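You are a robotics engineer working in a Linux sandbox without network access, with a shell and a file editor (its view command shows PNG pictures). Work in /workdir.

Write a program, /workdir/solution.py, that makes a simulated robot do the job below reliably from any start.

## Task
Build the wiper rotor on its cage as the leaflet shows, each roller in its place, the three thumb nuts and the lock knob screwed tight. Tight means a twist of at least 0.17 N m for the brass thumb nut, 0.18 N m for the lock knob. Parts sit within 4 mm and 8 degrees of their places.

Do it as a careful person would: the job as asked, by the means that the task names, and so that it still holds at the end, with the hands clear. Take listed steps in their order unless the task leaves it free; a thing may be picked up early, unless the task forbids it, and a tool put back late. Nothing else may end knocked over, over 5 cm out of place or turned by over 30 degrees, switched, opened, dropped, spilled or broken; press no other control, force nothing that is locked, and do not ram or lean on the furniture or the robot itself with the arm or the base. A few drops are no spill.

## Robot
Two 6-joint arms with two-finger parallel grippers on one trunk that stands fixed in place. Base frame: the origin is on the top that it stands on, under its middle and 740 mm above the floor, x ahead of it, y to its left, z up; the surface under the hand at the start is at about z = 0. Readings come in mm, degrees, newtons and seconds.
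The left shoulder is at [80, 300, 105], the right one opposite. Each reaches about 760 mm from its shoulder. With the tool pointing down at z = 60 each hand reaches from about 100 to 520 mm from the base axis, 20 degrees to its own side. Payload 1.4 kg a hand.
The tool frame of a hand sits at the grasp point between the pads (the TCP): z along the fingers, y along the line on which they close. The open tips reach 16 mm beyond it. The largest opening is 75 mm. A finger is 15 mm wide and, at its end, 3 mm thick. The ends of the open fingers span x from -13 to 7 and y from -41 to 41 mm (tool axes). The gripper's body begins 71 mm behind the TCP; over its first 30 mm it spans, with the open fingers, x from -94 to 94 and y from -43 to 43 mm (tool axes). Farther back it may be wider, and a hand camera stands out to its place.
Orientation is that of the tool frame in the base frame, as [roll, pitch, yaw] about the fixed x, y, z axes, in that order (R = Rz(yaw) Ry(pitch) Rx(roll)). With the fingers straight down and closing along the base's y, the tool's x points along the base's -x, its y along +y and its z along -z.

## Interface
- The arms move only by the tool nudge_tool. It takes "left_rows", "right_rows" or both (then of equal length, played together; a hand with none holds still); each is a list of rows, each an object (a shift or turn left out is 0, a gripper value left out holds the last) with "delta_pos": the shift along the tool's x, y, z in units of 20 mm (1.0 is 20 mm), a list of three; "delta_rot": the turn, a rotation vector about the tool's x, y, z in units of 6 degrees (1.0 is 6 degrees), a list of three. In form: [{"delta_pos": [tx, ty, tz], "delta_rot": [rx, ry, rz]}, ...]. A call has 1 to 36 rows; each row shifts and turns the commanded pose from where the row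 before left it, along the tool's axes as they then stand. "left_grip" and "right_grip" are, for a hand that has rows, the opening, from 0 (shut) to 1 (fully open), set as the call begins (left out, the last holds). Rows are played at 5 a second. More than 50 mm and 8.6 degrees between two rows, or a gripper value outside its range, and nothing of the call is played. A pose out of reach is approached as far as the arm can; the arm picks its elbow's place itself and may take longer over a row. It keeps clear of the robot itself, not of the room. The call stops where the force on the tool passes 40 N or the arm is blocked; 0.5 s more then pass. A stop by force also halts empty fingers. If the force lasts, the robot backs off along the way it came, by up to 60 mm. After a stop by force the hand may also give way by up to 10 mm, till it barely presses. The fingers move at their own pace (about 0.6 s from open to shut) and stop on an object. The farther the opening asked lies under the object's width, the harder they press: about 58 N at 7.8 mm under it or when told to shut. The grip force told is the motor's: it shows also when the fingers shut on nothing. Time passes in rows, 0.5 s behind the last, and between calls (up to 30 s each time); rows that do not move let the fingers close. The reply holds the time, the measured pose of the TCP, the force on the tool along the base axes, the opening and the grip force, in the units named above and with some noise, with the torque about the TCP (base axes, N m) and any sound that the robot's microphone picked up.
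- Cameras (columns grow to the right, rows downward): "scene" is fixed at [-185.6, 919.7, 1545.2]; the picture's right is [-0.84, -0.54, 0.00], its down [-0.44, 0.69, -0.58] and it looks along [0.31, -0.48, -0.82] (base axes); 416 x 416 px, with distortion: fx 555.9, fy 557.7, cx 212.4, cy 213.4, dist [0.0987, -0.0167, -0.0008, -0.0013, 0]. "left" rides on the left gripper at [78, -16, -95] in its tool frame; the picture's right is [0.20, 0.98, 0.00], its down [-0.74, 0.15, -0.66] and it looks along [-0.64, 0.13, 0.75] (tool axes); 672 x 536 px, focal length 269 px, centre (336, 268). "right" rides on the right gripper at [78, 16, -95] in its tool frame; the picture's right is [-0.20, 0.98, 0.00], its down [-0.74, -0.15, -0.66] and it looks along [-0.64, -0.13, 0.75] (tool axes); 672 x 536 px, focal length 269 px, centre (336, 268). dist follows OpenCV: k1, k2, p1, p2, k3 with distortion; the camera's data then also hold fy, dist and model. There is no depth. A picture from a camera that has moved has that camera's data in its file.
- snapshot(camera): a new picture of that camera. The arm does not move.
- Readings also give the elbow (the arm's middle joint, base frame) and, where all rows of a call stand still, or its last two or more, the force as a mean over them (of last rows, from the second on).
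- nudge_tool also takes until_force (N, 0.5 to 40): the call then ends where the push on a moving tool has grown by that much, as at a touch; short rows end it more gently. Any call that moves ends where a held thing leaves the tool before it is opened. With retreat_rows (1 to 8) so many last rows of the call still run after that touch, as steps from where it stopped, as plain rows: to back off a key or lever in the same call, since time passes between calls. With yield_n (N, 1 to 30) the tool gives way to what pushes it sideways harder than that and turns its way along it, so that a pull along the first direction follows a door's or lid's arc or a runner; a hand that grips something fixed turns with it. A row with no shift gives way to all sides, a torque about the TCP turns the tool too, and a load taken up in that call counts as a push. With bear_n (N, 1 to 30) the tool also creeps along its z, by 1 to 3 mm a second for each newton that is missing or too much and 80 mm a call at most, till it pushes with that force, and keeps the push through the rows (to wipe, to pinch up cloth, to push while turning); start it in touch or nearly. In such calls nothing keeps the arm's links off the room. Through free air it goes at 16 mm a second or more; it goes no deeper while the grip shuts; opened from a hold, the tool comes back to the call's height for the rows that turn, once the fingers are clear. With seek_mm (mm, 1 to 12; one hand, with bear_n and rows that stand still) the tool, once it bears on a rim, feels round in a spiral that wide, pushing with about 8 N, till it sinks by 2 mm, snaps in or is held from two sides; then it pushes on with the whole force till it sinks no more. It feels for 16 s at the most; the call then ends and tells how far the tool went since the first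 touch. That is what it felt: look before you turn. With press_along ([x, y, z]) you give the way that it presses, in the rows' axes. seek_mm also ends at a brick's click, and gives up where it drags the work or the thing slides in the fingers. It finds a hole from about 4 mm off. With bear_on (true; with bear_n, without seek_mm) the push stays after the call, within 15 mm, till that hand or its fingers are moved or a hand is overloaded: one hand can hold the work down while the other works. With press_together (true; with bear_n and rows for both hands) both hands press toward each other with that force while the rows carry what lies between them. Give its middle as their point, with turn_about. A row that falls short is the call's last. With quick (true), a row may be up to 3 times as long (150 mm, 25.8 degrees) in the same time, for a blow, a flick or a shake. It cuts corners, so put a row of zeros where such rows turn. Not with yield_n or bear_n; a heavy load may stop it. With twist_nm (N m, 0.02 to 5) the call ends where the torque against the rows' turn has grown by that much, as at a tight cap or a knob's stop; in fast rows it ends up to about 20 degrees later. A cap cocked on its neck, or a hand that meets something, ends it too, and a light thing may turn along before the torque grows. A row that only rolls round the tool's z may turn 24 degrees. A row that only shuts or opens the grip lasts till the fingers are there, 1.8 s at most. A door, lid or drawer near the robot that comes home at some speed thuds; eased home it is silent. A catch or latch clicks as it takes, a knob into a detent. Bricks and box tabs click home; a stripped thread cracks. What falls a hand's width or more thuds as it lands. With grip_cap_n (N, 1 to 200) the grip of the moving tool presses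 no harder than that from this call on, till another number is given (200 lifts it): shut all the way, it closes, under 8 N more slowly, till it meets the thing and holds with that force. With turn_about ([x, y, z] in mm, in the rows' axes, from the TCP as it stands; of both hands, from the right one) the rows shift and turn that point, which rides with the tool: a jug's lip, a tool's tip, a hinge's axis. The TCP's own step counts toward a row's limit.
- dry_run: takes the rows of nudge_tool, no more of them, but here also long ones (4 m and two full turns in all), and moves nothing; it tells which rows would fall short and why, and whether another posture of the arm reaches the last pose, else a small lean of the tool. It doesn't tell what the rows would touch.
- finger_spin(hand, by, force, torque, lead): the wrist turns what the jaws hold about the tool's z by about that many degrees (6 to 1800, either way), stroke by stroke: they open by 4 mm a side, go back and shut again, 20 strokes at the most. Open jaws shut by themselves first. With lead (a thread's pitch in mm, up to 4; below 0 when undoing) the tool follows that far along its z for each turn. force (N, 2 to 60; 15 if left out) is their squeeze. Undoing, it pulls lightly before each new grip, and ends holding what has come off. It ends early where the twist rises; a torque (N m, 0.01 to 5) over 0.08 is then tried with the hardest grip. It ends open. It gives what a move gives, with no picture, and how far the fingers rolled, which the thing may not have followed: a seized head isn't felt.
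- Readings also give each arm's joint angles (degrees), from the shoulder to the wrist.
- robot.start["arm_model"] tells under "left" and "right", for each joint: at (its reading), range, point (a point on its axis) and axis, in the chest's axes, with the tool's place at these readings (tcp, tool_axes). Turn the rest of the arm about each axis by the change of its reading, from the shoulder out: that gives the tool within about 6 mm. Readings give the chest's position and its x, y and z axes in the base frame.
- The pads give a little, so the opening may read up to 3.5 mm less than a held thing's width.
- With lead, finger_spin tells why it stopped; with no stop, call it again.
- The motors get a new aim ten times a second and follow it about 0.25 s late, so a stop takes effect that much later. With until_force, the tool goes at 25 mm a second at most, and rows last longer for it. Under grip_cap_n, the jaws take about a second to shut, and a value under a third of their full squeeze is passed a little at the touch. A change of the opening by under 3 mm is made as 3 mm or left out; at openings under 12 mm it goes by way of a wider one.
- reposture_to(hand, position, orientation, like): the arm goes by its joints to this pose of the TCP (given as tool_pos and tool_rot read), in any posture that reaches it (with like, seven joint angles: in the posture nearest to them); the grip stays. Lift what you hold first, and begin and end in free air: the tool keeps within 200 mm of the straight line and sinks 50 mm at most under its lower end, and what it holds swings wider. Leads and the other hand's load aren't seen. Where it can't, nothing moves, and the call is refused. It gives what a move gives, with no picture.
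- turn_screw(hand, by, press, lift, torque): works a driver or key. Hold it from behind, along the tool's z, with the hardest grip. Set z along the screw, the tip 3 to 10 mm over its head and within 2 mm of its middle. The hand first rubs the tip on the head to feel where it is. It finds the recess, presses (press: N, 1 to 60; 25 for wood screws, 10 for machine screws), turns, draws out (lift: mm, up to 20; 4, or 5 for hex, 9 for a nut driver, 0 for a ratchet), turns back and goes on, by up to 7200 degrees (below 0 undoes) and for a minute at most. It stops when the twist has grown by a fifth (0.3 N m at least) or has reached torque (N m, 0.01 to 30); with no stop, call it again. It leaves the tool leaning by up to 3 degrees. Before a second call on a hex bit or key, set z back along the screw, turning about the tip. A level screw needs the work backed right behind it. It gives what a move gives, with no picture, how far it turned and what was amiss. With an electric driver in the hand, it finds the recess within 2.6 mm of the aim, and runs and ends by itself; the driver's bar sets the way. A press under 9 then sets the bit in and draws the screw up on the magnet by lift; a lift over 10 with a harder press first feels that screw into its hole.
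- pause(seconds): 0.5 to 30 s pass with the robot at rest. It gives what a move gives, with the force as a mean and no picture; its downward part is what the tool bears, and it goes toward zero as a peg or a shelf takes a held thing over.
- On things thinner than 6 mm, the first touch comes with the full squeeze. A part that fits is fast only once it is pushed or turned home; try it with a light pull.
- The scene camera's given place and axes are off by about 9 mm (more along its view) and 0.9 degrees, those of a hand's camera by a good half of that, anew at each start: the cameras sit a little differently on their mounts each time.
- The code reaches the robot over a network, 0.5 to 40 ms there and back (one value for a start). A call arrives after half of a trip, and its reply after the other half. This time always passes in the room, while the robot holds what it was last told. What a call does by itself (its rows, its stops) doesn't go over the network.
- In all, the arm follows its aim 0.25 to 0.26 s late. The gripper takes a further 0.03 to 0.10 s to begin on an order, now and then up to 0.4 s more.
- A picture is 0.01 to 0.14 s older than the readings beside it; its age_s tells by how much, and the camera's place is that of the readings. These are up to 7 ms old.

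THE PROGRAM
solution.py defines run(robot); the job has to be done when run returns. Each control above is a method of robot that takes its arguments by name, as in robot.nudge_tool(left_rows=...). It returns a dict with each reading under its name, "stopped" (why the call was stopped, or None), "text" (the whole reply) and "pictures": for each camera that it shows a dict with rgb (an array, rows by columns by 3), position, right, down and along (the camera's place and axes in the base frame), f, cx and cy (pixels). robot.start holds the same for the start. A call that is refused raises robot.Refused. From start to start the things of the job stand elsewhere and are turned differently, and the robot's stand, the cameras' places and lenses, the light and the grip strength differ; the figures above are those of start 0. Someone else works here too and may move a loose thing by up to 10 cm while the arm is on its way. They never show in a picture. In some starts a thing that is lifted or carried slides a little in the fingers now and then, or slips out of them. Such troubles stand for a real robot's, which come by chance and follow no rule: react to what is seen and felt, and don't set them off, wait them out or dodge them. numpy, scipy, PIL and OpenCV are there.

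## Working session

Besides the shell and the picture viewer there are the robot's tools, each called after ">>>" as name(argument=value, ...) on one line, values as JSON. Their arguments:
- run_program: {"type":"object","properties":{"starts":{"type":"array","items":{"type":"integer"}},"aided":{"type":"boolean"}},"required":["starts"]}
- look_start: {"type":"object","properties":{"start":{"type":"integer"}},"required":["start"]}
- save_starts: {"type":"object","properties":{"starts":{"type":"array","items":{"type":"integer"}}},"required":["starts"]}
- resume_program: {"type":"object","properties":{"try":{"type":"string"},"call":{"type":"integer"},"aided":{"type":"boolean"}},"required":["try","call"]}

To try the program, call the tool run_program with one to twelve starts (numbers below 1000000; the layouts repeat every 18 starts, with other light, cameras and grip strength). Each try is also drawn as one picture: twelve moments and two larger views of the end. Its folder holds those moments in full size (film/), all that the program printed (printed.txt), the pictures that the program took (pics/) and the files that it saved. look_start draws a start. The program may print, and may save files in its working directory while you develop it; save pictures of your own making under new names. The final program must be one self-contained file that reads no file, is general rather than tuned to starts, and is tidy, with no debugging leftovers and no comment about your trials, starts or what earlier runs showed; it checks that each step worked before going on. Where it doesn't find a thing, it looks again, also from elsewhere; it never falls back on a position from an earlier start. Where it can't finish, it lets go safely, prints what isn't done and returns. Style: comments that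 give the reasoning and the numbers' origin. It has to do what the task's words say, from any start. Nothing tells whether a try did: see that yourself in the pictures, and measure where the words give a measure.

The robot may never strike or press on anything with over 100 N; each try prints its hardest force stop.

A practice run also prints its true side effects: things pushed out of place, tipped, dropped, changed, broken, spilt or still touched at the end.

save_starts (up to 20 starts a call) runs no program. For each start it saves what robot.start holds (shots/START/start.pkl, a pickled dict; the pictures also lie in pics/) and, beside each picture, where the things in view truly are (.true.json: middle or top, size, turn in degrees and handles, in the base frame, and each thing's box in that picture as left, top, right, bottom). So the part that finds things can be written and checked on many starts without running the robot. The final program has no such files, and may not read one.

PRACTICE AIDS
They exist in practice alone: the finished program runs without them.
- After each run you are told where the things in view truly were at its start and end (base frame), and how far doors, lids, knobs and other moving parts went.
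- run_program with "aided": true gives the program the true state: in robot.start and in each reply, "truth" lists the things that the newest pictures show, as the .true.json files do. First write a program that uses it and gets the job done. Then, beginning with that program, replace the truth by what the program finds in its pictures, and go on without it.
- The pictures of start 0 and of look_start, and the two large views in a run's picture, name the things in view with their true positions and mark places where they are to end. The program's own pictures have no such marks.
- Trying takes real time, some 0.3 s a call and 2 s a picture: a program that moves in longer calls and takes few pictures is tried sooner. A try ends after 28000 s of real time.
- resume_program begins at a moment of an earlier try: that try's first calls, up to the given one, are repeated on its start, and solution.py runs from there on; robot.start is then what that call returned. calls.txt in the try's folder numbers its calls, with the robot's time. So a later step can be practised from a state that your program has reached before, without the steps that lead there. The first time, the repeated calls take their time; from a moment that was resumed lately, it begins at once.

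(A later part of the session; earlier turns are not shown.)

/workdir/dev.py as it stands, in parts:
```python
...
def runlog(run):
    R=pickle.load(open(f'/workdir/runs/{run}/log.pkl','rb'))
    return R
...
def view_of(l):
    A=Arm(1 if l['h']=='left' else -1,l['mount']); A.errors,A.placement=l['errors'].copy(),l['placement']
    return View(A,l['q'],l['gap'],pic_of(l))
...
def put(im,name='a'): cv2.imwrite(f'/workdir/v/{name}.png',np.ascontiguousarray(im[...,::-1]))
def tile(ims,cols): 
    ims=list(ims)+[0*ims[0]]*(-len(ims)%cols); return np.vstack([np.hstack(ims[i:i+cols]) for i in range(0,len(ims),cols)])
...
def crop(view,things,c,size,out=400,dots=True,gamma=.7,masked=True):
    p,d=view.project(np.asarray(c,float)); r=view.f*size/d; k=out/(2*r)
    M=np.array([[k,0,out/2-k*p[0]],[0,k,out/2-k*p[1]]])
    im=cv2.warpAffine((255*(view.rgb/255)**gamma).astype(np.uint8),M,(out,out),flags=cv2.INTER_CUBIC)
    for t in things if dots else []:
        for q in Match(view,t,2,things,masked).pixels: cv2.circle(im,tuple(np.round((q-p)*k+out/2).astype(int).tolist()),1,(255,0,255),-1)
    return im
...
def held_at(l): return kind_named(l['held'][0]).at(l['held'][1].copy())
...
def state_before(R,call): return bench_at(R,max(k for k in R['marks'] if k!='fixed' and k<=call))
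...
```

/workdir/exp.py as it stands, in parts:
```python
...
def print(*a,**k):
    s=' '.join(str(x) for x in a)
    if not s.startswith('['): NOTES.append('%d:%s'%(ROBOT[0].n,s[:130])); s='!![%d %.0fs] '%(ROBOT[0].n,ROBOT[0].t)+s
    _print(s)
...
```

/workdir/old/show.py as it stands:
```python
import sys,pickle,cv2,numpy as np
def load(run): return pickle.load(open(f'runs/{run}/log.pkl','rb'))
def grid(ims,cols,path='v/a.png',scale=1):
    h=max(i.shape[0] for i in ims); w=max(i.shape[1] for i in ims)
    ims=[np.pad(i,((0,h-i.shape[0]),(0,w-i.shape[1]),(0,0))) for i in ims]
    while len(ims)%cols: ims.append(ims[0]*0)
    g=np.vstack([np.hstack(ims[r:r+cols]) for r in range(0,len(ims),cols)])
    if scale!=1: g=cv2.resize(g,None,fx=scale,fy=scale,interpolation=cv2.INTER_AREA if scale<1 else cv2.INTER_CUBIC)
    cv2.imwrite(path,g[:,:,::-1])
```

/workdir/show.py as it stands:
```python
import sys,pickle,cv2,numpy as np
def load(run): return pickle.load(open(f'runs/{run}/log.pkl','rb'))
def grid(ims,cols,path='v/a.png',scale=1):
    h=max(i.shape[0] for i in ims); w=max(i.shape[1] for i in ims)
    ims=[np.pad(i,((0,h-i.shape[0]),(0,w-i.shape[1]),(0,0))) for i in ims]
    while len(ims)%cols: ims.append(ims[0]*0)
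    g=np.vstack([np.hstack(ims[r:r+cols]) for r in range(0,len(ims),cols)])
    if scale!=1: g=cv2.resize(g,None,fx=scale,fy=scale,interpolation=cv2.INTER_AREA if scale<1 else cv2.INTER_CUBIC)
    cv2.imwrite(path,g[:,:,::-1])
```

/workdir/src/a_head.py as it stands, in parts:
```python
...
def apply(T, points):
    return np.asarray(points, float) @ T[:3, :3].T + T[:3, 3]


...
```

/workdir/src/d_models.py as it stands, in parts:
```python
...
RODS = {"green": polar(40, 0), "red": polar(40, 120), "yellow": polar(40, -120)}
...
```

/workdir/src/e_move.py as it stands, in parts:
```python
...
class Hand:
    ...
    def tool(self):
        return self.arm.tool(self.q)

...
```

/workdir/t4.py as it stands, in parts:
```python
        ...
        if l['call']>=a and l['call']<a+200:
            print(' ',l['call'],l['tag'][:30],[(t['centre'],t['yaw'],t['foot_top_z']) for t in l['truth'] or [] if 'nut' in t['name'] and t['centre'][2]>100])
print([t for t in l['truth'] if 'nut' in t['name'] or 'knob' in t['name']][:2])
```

>>> run_program(starts=[38,39,40,41,42,43,45,46], aided=true)

```text
start 38: the program ran to its end; ended at 2013 s after 778 calls; force stops 0; side effects: wr nut on the floor; picture: runs/027_start38/film.png
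truly, at the start (base frame, mm): long roller middle [263.0, 151.0, 21.0], turned -126.0 degrees; short roller middle [466.0, -90.0, 11.0], turned 110.0 degrees; medium roller middle [195.0, -12.0, 16.0], turned -38.0 degrees; short roller middle [68.0, 52.0, 11.0], turned -79.0 degrees; long roller middle [115.0, 103.0, 21.0], turned 25.0 degrees; medium roller middle [184.0, -199.0, 16.0], turned -127.0 degrees; guide ring middle [338.0, -382.0, 11.0], turned -61.0 degrees; long roller middle [436.0, 106.0, 21.0], turned 114.0 degrees; short roller middle [191.0, 216.0, 11.0], turned -88.0 degrees; medium roller middle [480.0, 76.0, 16.0], turned 177.0 degrees; short roller middle [248.0, -122.0, 11.0], turned 169.0 degrees; drive spider middle [461.0, -539.0, 37.0], turned -122.0 degrees; spreader disc middle [346.0, -514.0, 7.0], turned -89.0 degrees; hex coupling middle [190.0, -412.0, 10.0], turned -7.0 degrees; brass thumb nut middle [505.0, -31.0, 7.0], turned -170.0 degrees; brass thumb nut middle [90.0, -133.0, 7.0], turned -171.0 degrees
truly, at the end (base frame, mm): long roller middle [354.0, -205.0, 61.0], turned -172.0 degrees; short roller middle [355.0, -135.0, 71.0], turned 168.0 degrees; short roller middle [355.0, -204.0, 143.0], turned 162.0 degrees; long roller middle [355.0, -205.0, 111.0], turned -39.0 degrees; medium roller middle [355.0, -136.0, 106.0], turned -93.0 degrees; guide ring middle [376.0, -170.0, 86.0], turned 30.0 degrees; long roller middle [415.0, -170.0, 133.0], turned 83.0 degrees; short roller middle [415.0, -170.0, 101.0], turned -147.0 degrees; medium roller middle [355.0, -135.0, 138.0], turned 160.0 degrees; short roller middle [354.0, -204.0, 29.0], turned 148.0 degrees; long roller middle [355.0, -135.0, 39.0], turned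 6.0 degrees; drive spider middle [385.0, -170.0, 193.0], turned -90.0 degrees; spreader disc middle [346.0, -514.0, 7.0], turned -89.0 degrees; hex coupling middle [190.0, -412.0, 10.0], turned -7.0 degrees; brass thumb nut middle [415.0, -170.0, 169.0], turned 140.0 degrees; brass thumb nut middle [355.0, -135.0, 169.0], turned -140.0 degrees
------------------------------------------------------------------------------------------------------------------------------------------------------------------------------------------------------------------------------------------------------------------------------------------------------------------------------------------------------------------------------------------------------------------------------------------------------------------------------------------------------------------------------------------------------------------------------------------------------------------------------------------------------------------------------------------------------------------------------------------------------------------------------------------------------------------------------------------------------------------------------------------------------------------------------------------------------------------------------------------------------------------------------------------------------------------------------------------------------------------------------------------------------------------------------------------------------------------------------------------------------------------------------------------------------------------------------------------------------------------------------------------------------------------------------------------------------------------------------------------------------------------------------------------------------------------------------------------------------------------------------------------------------------------------------------------------------------------------------------------------------------------------------------------------------------------------------------------------------
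647:Trouble with the thumb nut on the yellow rod: not to be found: thumb nut
647:Trouble with the thumb nut on the yellow rod: none is known to be on the table
689:Trouble with the thumb nut on the yellow rod: not to be found: thumb nut
689:Trouble with the thumb nut on the yellow rod: none is known to be on the table
734:Trouble with the thumb nut on the yellow rod: not to be found: thumb nut
734:Trouble with the thumb nut on the yellow rod: none is known to be on the table
777:Trouble with the thumb nut on the yellow rod: not to be found: thumb nut
777:Gave up: the thumb nut on the yellow rod could not be mounted.  Not done: the thumb nut on the yellow rod; the spreader disc on th
t 2013 wall 3259 cpu 331

start 39: the program ran to its end; ended at 2325 s after 947 calls; force stops 0; side effects: none; picture: runs/027_start39/film.png
truly, at the start (base frame, mm): long roller middle [118.0, 10.0, 21.0], turned 92.0 degrees; short roller middle [359.0, 286.0, 11.0], turned -85.0 degrees; medium roller middle [419.0, 186.0, 16.0], turned 69.0 degrees; short roller middle [554.0, 83.0, 11.0], turned 92.0 degrees; long roller middle [135.0, 96.0, 21.0], turned -59.0 degrees; guide ring middle [426.0, -135.0, 14.0], turned -69.0 degrees; medium roller middle [446.0, 358.0, 16.0], turned -98.0 degrees; long roller middle [424.0, 226.0, 21.0], turned -177.0 degrees; short roller middle [212.0, 266.0, 11.0], turned 134.0 degrees; medium roller middle [251.0, 148.0, 16.0], turned -62.0 degrees; short roller middle [230.0, 212.0, 11.0], turned 73.0 degrees; long roller middle [343.0, 135.0, 21.0], turned -77.0 degrees; drive spider middle [582.0, -176.0, 37.0], turned 42.0 degrees; spreader disc middle [208.0, -123.0, 7.0], turned -81.0 degrees; hex coupling middle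 [281.0, -90.0, 10.0], turned -96.0 degrees; brass thumb nut middle [261.0, -283.0, 7.0], turned 164.0 degrees
truly, at the end (base frame, mm): long roller middle [355.0, -5.0, 61.0], turned 145.0 degrees; short roller middle [355.0, -5.0, 29.0], turned -113.0 degrees; medium roller middle [354.0, 65.0, 138.0], turned 127.0 degrees; long roller middle [355.0, -5.0, 111.0], turned -52.0 degrees; medium roller middle [355.0, 65.0, 106.0], turned -51.0 degrees; guide ring middle [375.0, 29.0, 86.0], turned -90.0 degrees; short roller middle [355.0, -5.0, 143.0], turned 102.0 degrees; long roller middle [355.0, 64.0, 39.0], turned -16.0 degrees; drive spider middle [370.0, 39.0, 193.0], turned 30.0 degrees; spreader disc middle [208.0, -123.0, 7.0], turned -81.0 degrees; hex coupling middle [281.0, -90.0, 10.0], turned -96.0 degrees; brass thumb nut middle [355.0, -5.0, 169.0], turned 152.0 degrees; brass thumb nut middle [355.0, 65.0, 169.0], turned 108.0 degrees; brass thumb nut middle [415.0, 30.0, 169.0], turned 136.0 degrees; lock knob middle [324.0, -215.0, 8.0], turned 162.0 degrees
----------------------------------------------------------------------------------------------------------------------------------------------------------------------------------------------------------------------------------------------------------------------------------------------------------------------------------------------------------------------------------------------------------------------------------------------------------------------------------------------------------------------------------------------------------------------------------------------------------------------------------------------------------------------------------------------------------------------------------------------------------------------------------------------------------------------------------------------------------------------------------------------------------------------------------------------------------------------------------------------------------------------------------------------------------------------------------------------------------------------------------------------------------------------------------------------------------------------------------------------------------------------------------------------------------------------------------------------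--------------------------------------------------------------------------------------------------------------------------------------------------------------------------------------------------------------------------------------------------------------------------------------------------------------------------------------------------------------------------------------------------------------------------------------------------------------------------------------------------------
804:Trouble with the thumb nut on the yellow rod: not to be found: thumb nut
804:Trouble with the thumb nut on the yellow rod: none is known to be on the table
851:Trouble with the thumb nut on the yellow rod: not to be found: thumb nut
851:Trouble with the thumb nut on the yellow rod: none is known to be on the table
898:Trouble with the thumb nut on the yellow rod: not to be found: thumb nut
898:Trouble with the thumb nut on the yellow rod: none is known to be on the table
946:Trouble with the thumb nut on the yellow rod: not to be found: thumb nut
946:Gave up: the thumb nut on the yellow rod could not be mounted.  Not done: the thumb nut on the yellow rod; the spreader disc on th
t 2325 wall 3734 cpu 296

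start 40: the program ran to its end; ended at 2693 s after 966 calls; force stops 0; side effects: none; picture: runs/027_start40/film.png
truly, at the start (base frame, mm): long roller middle [337.0, 258.0, 21.0], turned 178.0 degrees; medium roller middle [329.0, 74.0, 16.0], turned -30.0 degrees; short roller middle [210.0, 65.0, 11.0], turned -177.0 degrees; long roller middle [462.0, 118.0, 21.0], turned 115.0 degrees; medium roller middle [393.0, 263.0, 16.0], turned -151.0 degrees; guide ring middle [383.0, -235.0, 13.0], turned -70.0 degrees; medium roller middle [275.0, 96.0, 16.0], turned -67.0 degrees; long roller middle [358.0, 340.0, 21.0], turned -121.0 degrees; short roller middle [454.0, 276.0, 11.0], turned -42.0 degrees; medium roller middle [166.0, 101.0, 16.0], turned 5.0 degrees; short roller middle [519.0, -5.0, 11.0], turned -163.0 degrees; long roller middle [487.0, 72.0, 21.0], turned 35.0 degrees; drive spider middle [245.0, -376.0, 37.0], turned -110.0 degrees; spreader disc middle [250.0, -85.0, 7.0], turned 93.0 degrees; hex coupling middle [211.0, -146.0, 10.0], turned 90.0 degrees; brass thumb nut middle [475.0, -337.0, 7.0], turned -117.0 degrees
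truly, at the end (base frame, mm): long roller middle [355.0, -105.0, 111.0], turned 148.0 degrees; long roller middle [355.0, -36.0, 39.0], turned 101.0 degrees; medium roller middle [355.0, -35.0, 138.0], turned 164.0 degrees; guide ring middle [375.0, -69.0, 86.0], turned -90.0 degrees; medium roller middle [355.0, -35.0, 106.0], turned -97.0 degrees; long roller middle [415.0, -70.0, 133.0], turned -172.0 degrees; short roller middle [355.0, -104.0, 143.0], turned 38.0 degrees; short roller middle [415.0, -70.0, 101.0], turned -132.0 degrees; drive spider middle [384.0, -70.0, 192.0], turned -90.0 degrees; spreader disc middle [283.0, -61.0, 14.0], turned 92.0 degrees; hex coupling middle [211.0, -146.0, 10.0], turned 90.0 degrees; brass thumb nut middle [415.0, -70.0, 169.0], turned -127.0 degrees; brass thumb nut middle [355.0, -35.0, 169.0], turned 137.0 degrees; brass thumb nut middle [355.0, -105.0, 169.0], turned 18.0 degrees; lock knob middle [299.0, -513.0, 8.0], turned -8.0 degrees
---------------------------------------------------------------------------------------------------------------------------------------------------------------------------------------------------------------------------------------------------------------------------------------------------------------------------------------------------------------------------------------------------------------------------------------------------------------------------------------------------------------------------------------------------------------------------------------------------------------------------------------------------------------------------------------------------------------------------------------------------------------------------------------------------------------------------------------------------------------------------------------------------------------------------------------------------------------------------------------------------------------------------------------------------------------------------------------------------------------------------------------------------------------------------------------------------------------------------------------------------------------------------------------------------------------------------------------------------------------------------------------------------------------------------------------------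----------------------------------------------------------------------------------------------------------------------------------------------------------------------------------------------------------------------------------------------------------------------------------------------------------------------------------------------------------------------------------------------------------------------------
823:Trouble with the spreader disc on the shaft: it is no longer where it was
830:the spreader disc on the shaft has hung up 40 mm too high
833:Trouble with the spreader disc on the shaft: it is no longer where it was
871:Trouble with the spreader disc on the shaft: it is no longer where it was
915:Trouble with the spreader disc on the shaft: not to be found: spreader disc
915:Trouble with the spreader disc on the shaft: none is known to be on the table
965:Trouble with the spreader disc on the shaft: not to be found: spreader disc
965:Gave up: the spreader disc on the shaft could not be mounted.  Not done: the spreader disc on the shaft; the hex coupling on the s
t 2693 wall 3934 cpu 441

start 41: the program ran to its end; ended at 1577 s after 570 calls; force stops 0; side effects: none; picture: runs/027_start41/film.png
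truly, at the start (base frame, mm): long roller middle [368.0, 294.0, 21.0], turned -177.0 degrees; short roller middle [353.0, 480.0, 11.0], turned -80.0 degrees; medium roller middle [286.0, 299.0, 16.0], turned 124.0 degrees; short roller middle [266.0, 431.0, 11.0], turned -164.0 degrees; long roller middle [227.0, 77.0, 21.0], turned -66.0 degrees; medium roller middle [188.0, 318.0, 16.0], turned -163.0 degrees; guide ring middle [392.0, -40.0, 16.0], turned -70.0 degrees; medium roller middle [390.0, 342.0, 16.0], turned -77.0 degrees; long roller middle [107.0, 469.0, 21.0], turned -129.0 degrees; short roller middle [423.0, 561.0, 11.0], turned -108.0 degrees; medium roller middle [423.0, 425.0, 16.0], turned -5.0 degrees; short roller middle [244.0, 383.0, 11.0], turned 40.0 degrees; long roller middle [197.0, 175.0, 21.0], turned -18.0 degrees; drive spider middle [313.0, -202.0, 37.0], turned 166.0 degrees; spreader disc middle [129.0, -63.0, 7.0], turned 73.0 degrees; hex coupling middle [111.0, 158.0, 10.0], turned -68.0 degrees
truly, at the end (base frame, mm): long roller middle [354.0, 165.0, 39.0], turned 146.0 degrees; short roller middle [355.0, 96.0, 29.0], turned -102.0 degrees; short roller middle [415.0, 130.0, 101.0], turned 136.0 degrees; long roller middle [355.0, 95.0, 111.0], turned -97.0 degrees; medium roller middle [355.0, 164.0, 106.0], turned -117.0 degrees; guide ring middle [375.0, 130.0, 86.0], turned 90.0 degrees; long roller middle [189.0, 494.0, 9.0], turned -51.0 degrees; short roller middle [355.0, 164.0, 71.0], turned -168.0 degrees; medium roller middle [355.0, 164.0, 138.0], turned 83.0 degrees; long roller middle [355.0, 95.0, 61.0], turned -33.0 degrees; drive spider middle [313.0, -202.0, 37.0], turned 166.0 degrees; spreader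 disc middle [129.0, -63.0, 7.0], turned 73.0 degrees; hex coupling middle [111.0, 158.0, 10.0], turned -68.0 degrees; brass thumb nut middle [324.0, 226.0, 7.0], turned -15.0 degrees; brass thumb nut middle [270.0, 146.0, 7.0], turned -151.0 degrees; brass thumb nut middle [343.0, -286.0, 7.0], turned 126.0 degrees
--------------------------------------------------------------------------------------------------------------------------------------------------------------------------------------------------------------------------------------------------------------------------------------------------------------------------------------------------------------------------------------------------------------------------------------------------------------------------------------------------------------------------------------------------------------------------------------------------------------------------------------------------------------------------------------------------------------------------------------------------------------------------------------------------------------------------------------------------------------------------------------------------------------------------------------------------------------------------------------------------------------------------------------------------------------------------------------------------------------------------------------------------------------------------------------------------------------------------------------------------------------------------------------------------------------------------------------------------------------------------------------------------------------------------------------------------------------------------------------------------------------------------------------------------------------------------------------------------------------------------------------------------------------------------------------------------------------------------------------------------------------------
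519:Trouble with the long roller in layer 4 of the green rod: no hand can get at it
528:Trouble with the long roller in layer 4 of the green rod: the right arm was stopped: stopped in row 9 (right hand): the held thing
532:Trouble with the long roller in layer 4 of the green rod: no hand can get at it
541:Trouble with the long roller in layer 4 of the green rod: the fingers missed it
552:Trouble with the long roller in layer 4 of the green rod: the fingers missed it
556:Trouble with the long roller in layer 4 of the green rod: no hand can get at it
565:Trouble with the long roller in layer 4 of the green rod: the fingers missed it
569:Gave up: the long roller in layer 4 of the green rod could not be mounted.  Not done: the long roller in layer 4 of the green rod;
t 1577 wall 2540 cpu 394

start 42: the program ran to its end; ended at 2065 s after 796 calls; force stops 0; side effects: none; picture: runs/027_start42/film.png
truly, at the start (base frame, mm): long roller middle [277.0, -15.0, 21.0], turned -141.0 degrees; short roller middle [231.0, -239.0, 11.0], turned -88.0 degrees; medium roller middle [290.0, 198.0, 16.0], turned 33.0 degrees; short roller middle [438.0, 99.0, 11.0], turned -149.0 degrees; long roller middle [169.0, 251.0, 21.0], turned -135.0 degrees; medium roller middle [487.0, 14.0, 16.0], turned 115.0 degrees; guide ring middle [338.0, -253.0, 11.0], turned -65.0 degrees; medium roller middle [405.0, 368.0, 16.0], turned 163.0 degrees; short roller middle [466.0, 226.0, 11.0], turned -81.0 degrees; short roller middle [84.0, 18.0, 11.0], turned -147.0 degrees; long roller middle [284.0, -106.0, 21.0], turned -7.0 degrees; drive spider middle [496.0, -431.0, 37.0], turned 39.0 degrees; spreader disc middle [235.0, -457.0, 7.0], turned 20.0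 degrees; hex coupling middle [502.0, -182.0, 10.0], turned -45.0 degrees; brass thumb nut middle [332.0, -352.0, 7.0], turned -130.0 degrees; brass thumb nut middle [160.0, -33.0, 7.0], turned -156.0 degrees
truly, at the end (base frame, mm): long roller middle [354.0, -105.0, 61.0], turned -101.0 degrees; short roller middle [415.0, -70.0, 101.0], turned -119.0 degrees; medium roller middle [415.0, -70.0, 66.0], turned 5.0 degrees; short roller middle [355.0, -104.0, 143.0], turned -166.0 degrees; long roller middle [414.0, -70.0, 133.0], turned -174.0 degrees; medium roller middle [355.0, -36.0, 138.0], turned -32.0 degrees; guide ring middle [375.0, -70.0, 86.0], turned 30.0 degrees; medium roller middle [355.0, -36.0, 106.0], turned 103.0 degrees; long roller middle [356.0, -104.0, 111.0], turned -176.0 degrees; short roller middle [355.0, -36.0, 71.0], turned -126.0 degrees; medium roller middle [415.0, -70.0, 34.0], turned -168.0 degrees; short roller middle [355.0, -105.0, 29.0], turned 139.0 degrees; long roller middle [355.0, -35.0, 39.0], turned -52.0 degrees; drive spider middle [370.0, -61.0, 193.0], turned 30.0 degrees; spreader disc middle [375.0, -69.0, 191.0], turned 81.0 degrees; hex coupling middle [375.0, -69.0, 207.0], turned 23.0 degrees
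-------------------------------------------------------------------------------------------------------------------------------------------------------------------------------------------------------------------------------------------------------------------------------------------------------------------------------------------------------------------------------------------------------------------------------------------------------------------------------------------------------------------------------------------------------------------------------------------------------------------------------------------------------------------------------------------------------------------------------------------------------------------------------------------------------------------------------------------------------------------------------------------------------------------------------------------------------------------------------------------------------------------------------------------------------------------------------------------------------------------------------------------------------------------------------------------------------------------------------------------------------------------------------------------------------------------------------------------------------------------------------------------------------------------------------------------------------------------------------------------------------------------------------------------------------------------------------------------------------------------------------------------------------------------------------------------------------------------------------------------------------------------------------------------------------------------------------------------------------------------------------------------------------------------------------------------------------------------------------------------------------------------------------------------------------------------------------------------------------------------------------------------------------------------------------------------
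90:Trouble with the medium roller in layer 1 of the green rod: it is no longer where it was
313:SOUND thud
314:Trouble with the drive spider on the rods: TEST DROP at [ 488. -295.  208.]
349:Trouble with the thumb nut on the green rod: TEST DROP at [ 369. -325.   76.]
594:SOUND thud
595:Trouble with the thumb nut on the yellow rod: TEST DROP at [ 365. -169.  200.]
t 2065 wall 3517 cpu 255

start 43: the program ran to its end; ended at 2784 s after 970 calls; force stops 0; side effects: none; picture: runs/027_start43/film.png
truly, at the start (base frame, mm): long roller middle [303.0, 151.0, 21.0], turned -180.0 degrees; medium roller middle [197.0, 208.0, 16.0], turned 146.0 degrees; short roller middle [235.0, 110.0, 11.0], turned 42.0 degrees; long roller middle [160.0, -83.0, 21.0], turned 166.0 degrees; medium roller middle [164.0, -160.0, 16.0], turned -137.0 degrees; guide ring middle [355.0, -310.0, 16.0], turned -70.0 degrees; medium roller middle [354.0, 189.0, 16.0], turned 118.0 degrees; long roller middle [323.0, 4.0, 21.0], turned -1.0 degrees; short roller middle [153.0, 263.0, 11.0], turned -125.0 degrees; medium roller middle [217.0, -165.0, 16.0], turned 116.0 degrees; short roller middle [316.0, 61.0, 11.0], turned 149.0 degrees; long roller middle [391.0, 38.0, 21.0], turned -4.0 degrees; drive spider middle [182.0, -317.0, 37.0], turned 141.0 degrees; spreader disc middle [481.0, -406.0, 7.0], turned -123.0 degrees; hex coupling middle [203.0, -504.0, 10.0], turned 88.0 degrees; brass thumb nut middle [488.0, -102.0, 7.0], turned 154.0 degrees
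truly, at the end (base frame, mm): 
--------------------------------------------------------------------------------------------------------------------------------------------------------------------------------------------------------------------------------------------------------------------------------------------------------------------------------------------------------------------------------------------------------------------------------------------------------------------------------------------------------------------------------------------------------------------------------------------------------------------------------------------------------------------------------------------------------------------------------------------------------------------------------------------------------------------------------------------------------------------------------------------------------------------------------------------------------------------------------------------------------------------------------------------------------------------------------------------------------------------------------------------------------------------------------------------------------------------------------------------------------------------------------------------------------------------------------------------------------------------------------------------------------------------------------------------------------------------------------------------------------------------------------------------------------------------------------------------------------------------------------------------------------------------------------------------------------------------------------------------------------------------------------------------------------------------------------------------------------------------------------------------------------------------------------------------------------------
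139:Trouble with the medium roller in layer 2 of the green rod: it is no longer where it was
169:Trouble with the long roller in layer 2 of the yellow rod: TEST DROP at [385.  40. 104.]
205:Trouble with the guide ring on the rods: TEST DROP at [ 361. -242.  166.]
297:Trouble with the medium roller in layer 4 of the red rod: TEST DROP at [359. 157.  76.]
627:SOUND thud
628:Trouble with the spreader disc on the shaft: TEST DROP at [ 332. -170.  291.]
969:Gave up: the spreader disc on the shaft could not be mounted.  Not done: the spreader disc on the shaft; the hex coupling on the s
t 2784 wall 4013 cpu 499

start 45: the program ran to its end; ended at 2842 s after 1125 calls; force stops 0; side effects: none; picture: runs/027_start45/film.png
truly, at the start (base frame, mm): short roller middle [236.0, -32.0, 11.0], turned 29.0 degrees; medium roller middle [74.0, 114.0, 16.0], turned -54.0 degrees; short roller middle [229.0, 351.0, 11.0], turned -129.0 degrees; long roller middle [165.0, 69.0, 21.0], turned -80.0 degrees; medium roller middle [324.0, -171.0, 16.0], turned 171.0 degrees; guide ring middle [536.0, -204.0, 4.0], turned -71.0 degrees; medium roller middle [94.0, 3.0, 16.0], turned 122.0 degrees; long roller middle [461.0, 222.0, 21.0], turned 87.0 degrees; short roller middle [276.0, 172.0, 11.0], turned 9.0 degrees; medium roller middle [359.0, 215.0, 16.0], turned -119.0 degrees; short roller middle [460.0, 125.0, 11.0], turned -113.0 degrees; long roller middle [282.0, 104.0, 21.0], turned 90.0 degrees; drive spider middle [392.0, -489.0, 37.0], turned -178.0 degrees; spreader disc middle [289.0, -316.0, 7.0], turned 11.0 degrees; hex coupling middle [275.0, -194.0, 10.0], turned 79.0 degrees; brass thumb nut middle [248.0, -244.0, 7.0], turned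 115.0 degrees
truly, at the end (base frame, mm): long roller middle [415.0, -70.0, 133.0], turned 149.0 degrees; short roller middle [355.0, -105.0, 29.0], turned 0.0 degrees; medium roller middle [354.0, -35.0, 106.0], turned -115.0 degrees; short roller middle [355.0, -105.0, 143.0], turned 127.0 degrees; long roller middle [355.0, -105.0, 61.0], turned -142.0 degrees; medium roller middle [416.0, -70.0, 34.0], turned 101.0 degrees; guide ring middle [375.0, -71.0, 86.0], turned -90.0 degrees; medium roller middle [415.0, -70.0, 66.0], turned 60.0 degrees; long roller middle [355.0, -105.0, 111.0], turned 42.0 degrees; short roller middle [355.0, -35.0, 71.0], turned -36.0 degrees; medium roller middle [355.0, -36.0, 138.0], turned -149.0 degrees; short roller middle [415.0, -70.0, 101.0], turned -127.0 degrees; long roller middle [355.0, -35.0, 39.0], turned 16.0 degrees; drive spider middle [385.0, -69.0, 193.0], turned -90.0 degrees; spreader disc middle [289.0, -316.0, 7.0], turned 11.0 degrees; hex coupling middle [275.0, -194.0, 10.0], turned 79.0 degrees
----------------------------------------------------------------------------------------------------------------------------------------------------------------------------------------------------------------------------------------------------------------------------------------------------------------------------------------------------------------------------------------------------------------------------------------------------------------------------------------------------------------------------------------------------------------------------------------------------------------------------------------------------------------------------------------------------------------------------------------------------------------------------------------------------------------------------------------------------------------------------------------------------------------------------------------------------------------------------------------------------------------------------------------------------------------------------------------------------------------------------------------------------------------------------------------------------------------------------------------------------------------------------------------------------------------------------------------------------------------------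-------------------------------------------------------------------------------------------------------------------------------------------------------------------------------------------------------------------------------------------------------------------------------------------------------------------------------------------------------------------------------------------------------------------------------------------------------------------------------------------------------------------------------------------
821:Trouble with the thumb nut on the red rod: not to be found: thumb nut
874:Trouble with the thumb nut on the red rod: it would not go on
922:Trouble with the thumb nut on the red rod: not to be found: thumb nut
976:Trouble with the thumb nut on the red rod: it would not go on
1024:Trouble with the thumb nut on the red rod: not to be found: thumb nut
1076:Trouble with the thumb nut on the red rod: it would not go on
1124:Trouble with the thumb nut on the red rod: not to be found: thumb nut
1124:Gave up: the thumb nut on the red rod could not be mounted.  Not done: the thumb nut on the red rod; the thumb nut on the yellow r
t 2842 wall 4442 cpu 406

start 46: the program ran to its end; ended at 2166 s after 807 calls; force stops 0; side effects: none; picture: runs/027_start46/film.png
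truly, at the start (base frame, mm): long roller middle [428.0, 90.0, 21.0], turned -12.0 degrees; short roller middle [226.0, 255.0, 11.0], turned -125.0 degrees; medium roller middle [448.0, 144.0, 16.0], turned 63.0 degrees; short roller middle [391.0, 178.0, 11.0], turned -167.0 degrees; long roller middle [350.0, 125.0, 21.0], turned 59.0 degrees; medium roller middle [469.0, -61.0, 16.0], turned 49.0 degrees; guide ring middle [479.0, -312.0, 10.0], turned -58.0 degrees; medium roller middle [376.0, 285.0, 16.0], turned 165.0 degrees; long roller middle [267.0, 131.0, 21.0], turned 5.0 degrees; short roller middle [110.0, 106.0, 11.0], turned 124.0 degrees; medium roller middle [68.0, -38.0, 16.0], turned 27.0 degrees; short roller middle [335.0, 53.0, 11.0], turned 38.0 degrees; long roller middle [157.0, 147.0, 21.0], turned -130.0 degrees; drive spider middle [513.0, -488.0, 37.0], turned 53.0 degrees; spreader disc middle [377.0, -456.0, 7.0], turned -80.0 degrees; hex coupling middle [240.0, -117.0, 10.0], turned 154.0 degrees
truly, at the end (base frame, mm): long roller middle [355.0, -85.0, 39.0], turned -32.0 degrees; short roller middle [355.0, -154.0, 143.0], turned -170.0 degrees; medium roller middle [415.0, -120.0, 66.0], turned 51.0 degrees; short roller middle [415.0, -120.0, 101.0], turned 167.0 degrees; long roller middle [415.0, -120.0, 133.0], turned 30.0 degrees; medium roller middle [415.0, -120.0, 34.0], turned 78.0 degrees; guide ring middle [375.0, -121.0, 86.0], turned 30.0 degrees; medium roller middle [355.0, -86.0, 106.0], turned 104.0 degrees; long roller middle [356.0, -155.0, 111.0], turned -27.0 degrees; short roller middle [355.0, -85.0, 71.0], turned 62.0 degrees; medium roller middle [355.0, -85.0, 138.0], turned -92.0 degrees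; short roller middle [355.0, -155.0, 29.0], turned 22.0 degrees; long roller middle [356.0, -154.0, 61.0], turned -174.0 degrees; drive spider middle [370.0, -128.0, 192.0], turned 150.0 degrees; spreader disc middle [375.0, -119.0, 191.0], turned -24.0 degrees; hex coupling middle [375.0, -119.0, 207.0], turned -156.0 degrees
--------------------------------------------------------------------------------------------------------------------------------------------------------------------------------------------------------------------------------------------------------------------------------------------------------------------------------------------------------------------------------------------------------------------------------------------------------------------------------------------------------------------------------------------------------------------------------------------------------------------------------------------------------------------------------------------------------------------------------------------------------------------------------------------------------------------------------------------------------------------------------------------------------------------------------------------------------------------------------------------------------------------------------------------------------------------------------------------------------------------------------------------------------------------------------------------------------------------------------------------------------------------------------------------------------------------------------------------------------------------------------------------------------------------------------------------------------------------------------------------------------------------------------------------------------------------------------------------------------------------------------------------------------------------------------------------------------------------------------------------------------------------------------------------------------------------------------------------------------------------------------------------------------------------------------------------------------------------------------------------------------------------------------------------
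307:Trouble with the medium roller in layer 4 of the red rod: the right arm would come too near the robot's body
308:Trouble with the medium roller in layer 4 of the red rod: the right arm would come too near the robot's body
378:SOUND thud
379:Trouble with the drive spider on the rods: TEST DROP at [ 482. -324.  195.]
687:SOUND thud
688:Trouble with the hex coupling on the shaft: TEST DROP at [ 274. -109.  188.]
722:SOUND thud
723:Trouble with the lock knob on the shaft: TEST DROP at [ 347. -225.  267.]
t 2166 wall 3624 cpu 289
```

```bash
cd /workdir; for s in 38 39 40 41 45; do echo "== $s"; grep '^!!' runs/027_start$s/printed.txt | sed 's/Trouble with the //' | cut -c1-150 | head -24; done
```

```text
== 38
!![176 442s] guide ring on the rods: TEST DROP at [ 332. -405.   92.]
!![186 472s] guide ring on the rods: it is no longer where it was
!![278 686s] medium roller in layer 4 of the red rod: TEST DROP at [462.  39. 135.]
!![348 848s] drive spider on the rods: TEST DROP at [ 463. -499.  119.]
!![377 922s] SOUND thud, thud, thud
!![378 924s] SOUND thud, thud, thud
!![378 925s] thumb nut on the green rod: TEST DROP at [ 388. -177.  410.]
!![423 1048s] thumb nut on the green rod: not to be found: thumb nut
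!![608 1567s] thumb nut on the yellow rod: none is known to be on the table
!![647 1670s] thumb nut on the yellow rod: not to be found: thumb nut
!![647 1670s] thumb nut on the yellow rod: none is known to be on the table
!![689 1776s] thumb nut on the yellow rod: not to be found: thumb nut
!![689 1776s] thumb nut on the yellow rod: none is known to be on the table
!![734 1890s] thumb nut on the yellow rod: not to be found: thumb nut
!![734 1890s] thumb nut on the yellow rod: none is known to be on the table
!![777 2006s] thumb nut on the yellow rod: not to be found: thumb nut
!![777 2006s] Gave up: the thumb nut on the yellow rod could not be mounted.  Not done: the thumb nut on the yellow rod; the spreader disc on the shaf
== 39
!![173 430s] SOUND thud
!![174 432s] guide ring on the rods: TEST DROP at [337. -54. 223.]
!![297 691s] short roller in layer 4 of the yellow rod: the left arm was stopped: stopped in row 7 (left hand): the held thing left the tool; the comm
!![331 783s] drive spider on the rods: the right arm was stopped: stopped in row 9 (right hand): the held thing left the tool; the commanded pose is n
!![506 1178s] thumb nut on the red rod: TEST DROP at [ 244. -220.   75.]
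!![608 1464s] thumb nut on the yellow rod: TEST DROP at [ 300. -225.  129.]
!![757 1824s] thumb nut on the yellow rod: none is known to be on the table
!![804 1961s] thumb nut on the yellow rod: not to be found: thumb nut
!![804 1961s] thumb nut on the yellow rod: none is known to be on the table
!![851 2077s] thumb nut on the yellow rod: not to be found: thumb nut
!![851 2077s] thumb nut on the yellow rod: none is known to be on the table
!![898 2194s] thumb nut on the yellow rod: not to be found: thumb nut
!![898 2194s] thumb nut on the yellow rod: none is known to be on the table
!![946 2318s] thumb nut on the yellow rod: not to be found: thumb nut
!![946 2318s] Gave up: the thumb nut on the yellow rod could not be mounted.  Not done: the thumb nut on the yellow rod; the spreader disc on the shaf
== 40
!![173 471s] SOUND thud
!![174 473s] guide ring on the rods: TEST DROP at [ 410. -230.  192.]
!![272 703s] SOUND thud
!![273 705s] long roller in layer 4 of the green rod: TEST DROP at [412. 265. 151.]
!![307 795s] SOUND thud, thud
!![308 797s] short roller in layer 4 of the yellow rod: TEST DROP at [391. -44. 220.]
!![320 838s] short roller in layer 4 of the yellow rod: it is no longer where it was
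!![554 1381s] SOUND thud
!![554 1384s] thumb nut on the red rod: the left arm was stopped: stopped in row 10 (left hand): the held thing left the tool; the commanded pose is n
!![718 1897s] SOUND thud
!![719 1900s] spreader disc on the shaft: TEST DROP at [293. -64. 216.]
!![757 2017s] spreader disc on the shaft: it is no longer where it was
!![769 2058s] spreader disc on the shaft: no hand can get at it
!![781 2108s] spreader disc on the shaft: it is no longer where it was
!![810 2217s] spreader disc on the shaft: it is no longer where it was
!![823 2258s] spreader disc on the shaft: it is no longer where it was
!![830 2279s] the spreader disc on the shaft has hung up 40 mm too high
!![833 2305s] spreader disc on the shaft: it is no longer where it was
!![871 2435s] spreader disc on the shaft: it is no longer where it was
!![915 2546s] spreader disc on the shaft: not to be found: spreader disc
!![915 2546s] spreader disc on the shaft: none is known to be on the table
!![965 2685s] spreader disc on the shaft: not to be found: spreader disc
!![965 2685s] Gave up: the spreader disc on the shaft could not be mounted.  Not done: the spreader disc on the shaft; the hex coupling on the shaft; 
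== 41
!![75 213s] SOUND thud, thud
!![76 215s] long roller in layer 1 of the red rod: TEST DROP at [328. 113. 220.]
!![162 402s] medium roller in layer 2 of the green rod: TEST DROP at [450. 384.  73.]
!![174 444s] medium roller in layer 2 of the green rod: it is no longer where it was
!![230 586s] guide ring on the rods: TEST DROP at [414. 164. 245.]
!![301 744s] long roller in layer 3 of the yellow rod: the left arm was stopped: stopped in row 8 (left hand): the held thing left the tool; the comma
!![307 757s] the long roller in layer 3 of the yellow rod has hung up 70 mm too high
!![309 768s] long roller in layer 3 of the yellow rod: it is no longer where it was
!![315 781s] the long roller in layer 3 of the yellow rod has hung up 67 mm too high
!![317 792s] long roller in layer 3 of the yellow rod: it is no longer where it was
!![324 812s] the long roller in layer 3 of the yellow rod has hung up 58 mm too high
!![327 828s] long roller in layer 3 of the yellow rod: it is no longer where it was
!![333 840s] the long roller in layer 3 of the yellow rod has hung up 68 mm too high
!![335 850s] long roller in layer 3 of the yellow rod: it is no longer where it was
!![341 863s] the long roller in layer 3 of the yellow rod has hung up 65 mm too high
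!![343 873s] long roller in layer 3 of the yellow rod: it is no longer where it was
!![364 939s] the long roller in layer 3 of the yellow rod has hung up 80 mm too high
!![367 957s] long roller in layer 3 of the yellow rod: it is no longer where it was
!![373 969s] the long roller in layer 3 of the yellow rod has hung up 65 mm too high
!![375 978s] long roller in layer 3 of the yellow rod: it is no longer where it was
!![381 992s] the long roller in layer 3 of the yellow rod has hung up 60 mm too high
!![383 1002s] long roller in layer 3 of the yellow rod: it is no longer where it was
!![411 1080s] medium roller in layer 4 of the red rod: it is no longer where it was
!![437 1150s] long roller in layer 4 of the green rod: it is no longer where it was
== 45
!![225 560s] SOUND thud
!![226 562s] long roller in layer 3 of the yellow rod: TEST DROP at [323. 109. 234.]
!![232 576s] the long roller in layer 3 of the yellow rod has hung up 68 mm too high
!![234 585s] long roller in layer 3 of the yellow rod: it is no longer where it was
!![284 702s] long roller in layer 4 of the green rod: the fingers missed it
!![295 731s] long roller in layer 4 of the green rod: the fingers missed it
!![306 760s] long roller in layer 4 of the green rod: the fingers missed it
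!![317 792s] long roller in layer 4 of the green rod: the fingers missed it
!![328 820s] long roller in layer 4 of the green rod: the fingers missed it
!![582 1408s] SOUND thud
!![583 1410s] thumb nut on the red rod: TEST DROP at [280. -47. 173.]
!![774 1930s] thumb nut on the red rod: it would not go on
!![821 2046s] thumb nut on the red rod: not to be found: thumb nut
!![874 2189s] thumb nut on the red rod: it would not go on
!![922 2309s] thumb nut on the red rod: not to be found: thumb nut
!![976 2456s] thumb nut on the red rod: it would not go on
!![1024 2573s] thumb nut on the red rod: not to be found: thumb nut
!![1076 2715s] thumb nut on the red rod: it would not go on
!![1124 2834s] thumb nut on the red rod: not to be found: thumb nut
!![1124 2834s] Gave up: the thumb nut on the red rod could not be mounted.  Not done: the thumb nut on the red rod; the thumb nut on the yellow rod; t
```

```bash
cd /workdir; ex(){ grep -v '^-----' runs/027_start$1/printed.txt | sed 's/^!!//' | awk -F'[][ ]' -v a=$2 -v b=$3 '$2>=a && $2<=b' | cut -c1-${4:-170}; }; declare -f ex > ex.sh; ex 39 600 812
```

```text
[603 1458s] shut 20.7 [0.03 0.27 1.26] [-0.57  0.04  1.59] None
[608 1464s] Trouble with the thumb nut on the yellow rod: TEST DROP at [ 300. -225.  129.]
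[610 1468s] seen -0.03 5.91
[612 1472s] seen -0.06 -4.26
[614 1477s] seen 0.0 5.96
[616 1481s] way right 3.09 30.0 0.0 [ 256.27 -254.     -0.06] None
[620 1490s] pick fit thumb nut 0.9 0.81 [-2.13  1.35 -0.73  0.    0.    0.  ]
[624 1495s] shut 20.4 [-0.16 -0.36 -0.22] [ 0.   -0.15  0.67] None
[628 1503s] gauge 0.72 0.72 [-0.51 -0.51 -0.95  1.01 -1.09  0.01] [ 0.28 -0.16 -0.84  0.07  0.01  0.01]
[631 1509s] lower -10.5 [ 1.29  0.41 -2.51  0.74 -0.87 -0.21] [ 0.8 -0.5  3.7]
[633 1514s] lower -10.5 [ 2.72  2.25 -2.62  1.09 -1.22 -0.21] [0.1 1.  3.9]
[635 1519s] lower -10.5 [ 4.36  1.8  -2.7   0.97 -1.34 -0.4 ] [0.8 0.1 3.7]
[637 1525s] lower -10.5 [ 5.88  3.5  -2.48  1.21 -1.94 -0.35] [1.9 1.2 5.1]
[640 1529s] gauge 0.7 0.7 [-0.52 -0.62  1.15  0.11 -0.15  0.  ] [ 0.11  0.07 -0.96  0.12  0.09 -0.07]
[643 1535s] lower -10.5 [-0.25  1.23 -2.34  0.84 -0.93 -0.13] [0.7 0.5 2.9]
[645 1540s] lower -10.5 [ 0.84  2.76 -2.44  0.92 -1.14 -0.28] [ 0.8 -0.6  4.7]
[647 1545s] lower -10.5 [ 1.71  2.77 -2.33  0.94 -1.38  0.03] [0.2 0.8 2.7]
[649 1550s] lower -10.5 [ 3.55  4.08 -2.44  0.94 -1.51  0.08] [0.4 1.4 2.9]
[652 1555s] gauge 0.7 0.7 [ 1.06  1.52  0.31 -0.97  0.29 -0.  ] [ 0.08 -0.22 -1.03  0.09  0.06 -0.05]
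[656 1562s] lower -10.5 [-0.16 -0.89 -3.82  0.41 -0.52 -0.09] [0.9 0.1 2.2]
[657 1562s] gauge 0.7 0.7 [ 0.41  0.37  0.29  0.18 -0.06  0.  ] [-0.29 -0.06 -1.31  0.09 -0.04  0.08]
[657 1562s] on the stud [-0.1  -0.33  0.84  0.69 -0.63 -0.  ]
[661 1568s] seen 0.49 -1.59
[663 1572s] seen 0.44 -7.19
[665 1577s] seen 0.53 -7.23
[665 1577s] stroke right -24 112 42.0 2140
[699 1727s] stroke 82 left 20 felt 0 gap 20.7 tz 0.07 None
[701 1731s] stroke 23 left -3 felt 0 gap 20.4 tz 0.05 None
[703 1734s] stroke 24 left -27 felt 0 gap 20.4 tz 0.04 None
[705 1738s] stroke 24 left -50 felt 0 gap 20.4 tz -0.0 None
[707 1741s] stroke 24 left -74 felt 0 gap 20.7 tz 0.04 None
[709 1744s] stroke 24 left -98 felt 0 gap 20.7 tz 0.05 None
[711 1748s] stroke 24 left -121 felt 0 gap 20.7 tz 0.02 None
[713 1751s] stroke 23 left -145 felt 0 gap 20.1 tz 0.03 None
[715 1754s] stroke 24 left -168 felt 0 gap 20.4 tz 0.03 None
[717 1757s] stroke 24 left -192 felt 0 gap 20.4 tz 0.02 None
[719 1761s] stroke 24 left -215 felt 0 gap 20.4 tz 0.0 None
[721 1764s] stroke 24 left -239 felt 0 gap 20.7 tz 0.02 None
[723 1767s] stroke 24 left -262 felt 0 gap 20.7 tz 0.01 None
[725 1770s] stroke 24 left -286 felt 0 gap 20.4 tz 0.02 None
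[727 1774s] stroke 24 left -310 felt 0 gap 20.1 tz 0.01 None
[729 1777s] stroke 23 left -334 felt 0 gap 20.1 tz 0.03 None
[731 1780s] stroke 24 left -357 felt 0 gap 20.7 tz -0.01 None
[733 1784s] stroke 24 left -381 felt 0 gap 20.7 tz 0.06 None
[735 1787s] stroke 24 left -405 felt 0 gap 20.7 tz 0.04 None
[737 1790s] stroke 24 left -428 felt 0 gap 20.4 tz 0.07 None
[739 1794s] stroke 24 left -452 felt 0 gap 20.1 tz 0.02 None
[741 1797s] stroke 24 left -475 felt 0 gap 20.4 tz 0.03 None
[743 1800s] stroke 23 left -499 felt 0 gap 20.4 tz 0.0 None
[745 1803s] stroke 23 left -522 felt 0 gap 20.4 tz 0.01 None
[747 1806s] stroke 23 left -546 felt 0 gap 20.7 tz 0.02 None
[749 1810s] stroke 24 left -569 felt 0 gap 20.7 tz 0.03 None
[753 1815s] seen 0.48 -1.97
[755 1819s] seen 0.38 -1.61
[757 1824s] seen 0.48 -7.11
[757 1824s] Trouble with the thumb nut on the yellow rod: none is known to be on the table
[759 1827s] seen 0.26 -3.72
[761 1831s] seen 0.27 -1.56
[763 1835s] seen 0.16 -0.24
[804 1961s] Trouble with the thumb nut on the yellow rod: not to be found: thumb nut
[804 1961s] Trouble with the thumb nut on the yellow rod: none is known to be on the table
[806 1968s] seen 0.31 -4.29
[808 1972s] seen 0.19 -3.88
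[810 1978s] seen 0.3 -0.41
```

```bash
cd /workdir; export OMP_NUM_THREADS=1; cat > t1.py <<'E'
from dev import *
R=runlog('027_start39'); b=state_before(R,620); ims=[]
for l in R['log']:
    if l['call'] in (610,612,614,620,628,657,661,663,665,753,755,757):
        v=view_of(l); T=[(t['centre'],t['tilt'],t['foot_top_z']) for t in l['truth'] if 'nut' in t['name']]; print(l['call'],T)
        c=apply(b.base,[256,-254,7]) if l['call']<=620 else (v.tool@held_at(l).T)[:3,3]+Z*5 if l['held'] else RODS['yellow']+Z*170
        ims.append(crop(v,[],c,28,300))
put(tile(ims,4))
E
python3 t1.py
```

```text
610 []
612 []
614 []
620 []
628 []
657 []
661 []
663 []
665 []
753 []
755 []
757 []
```

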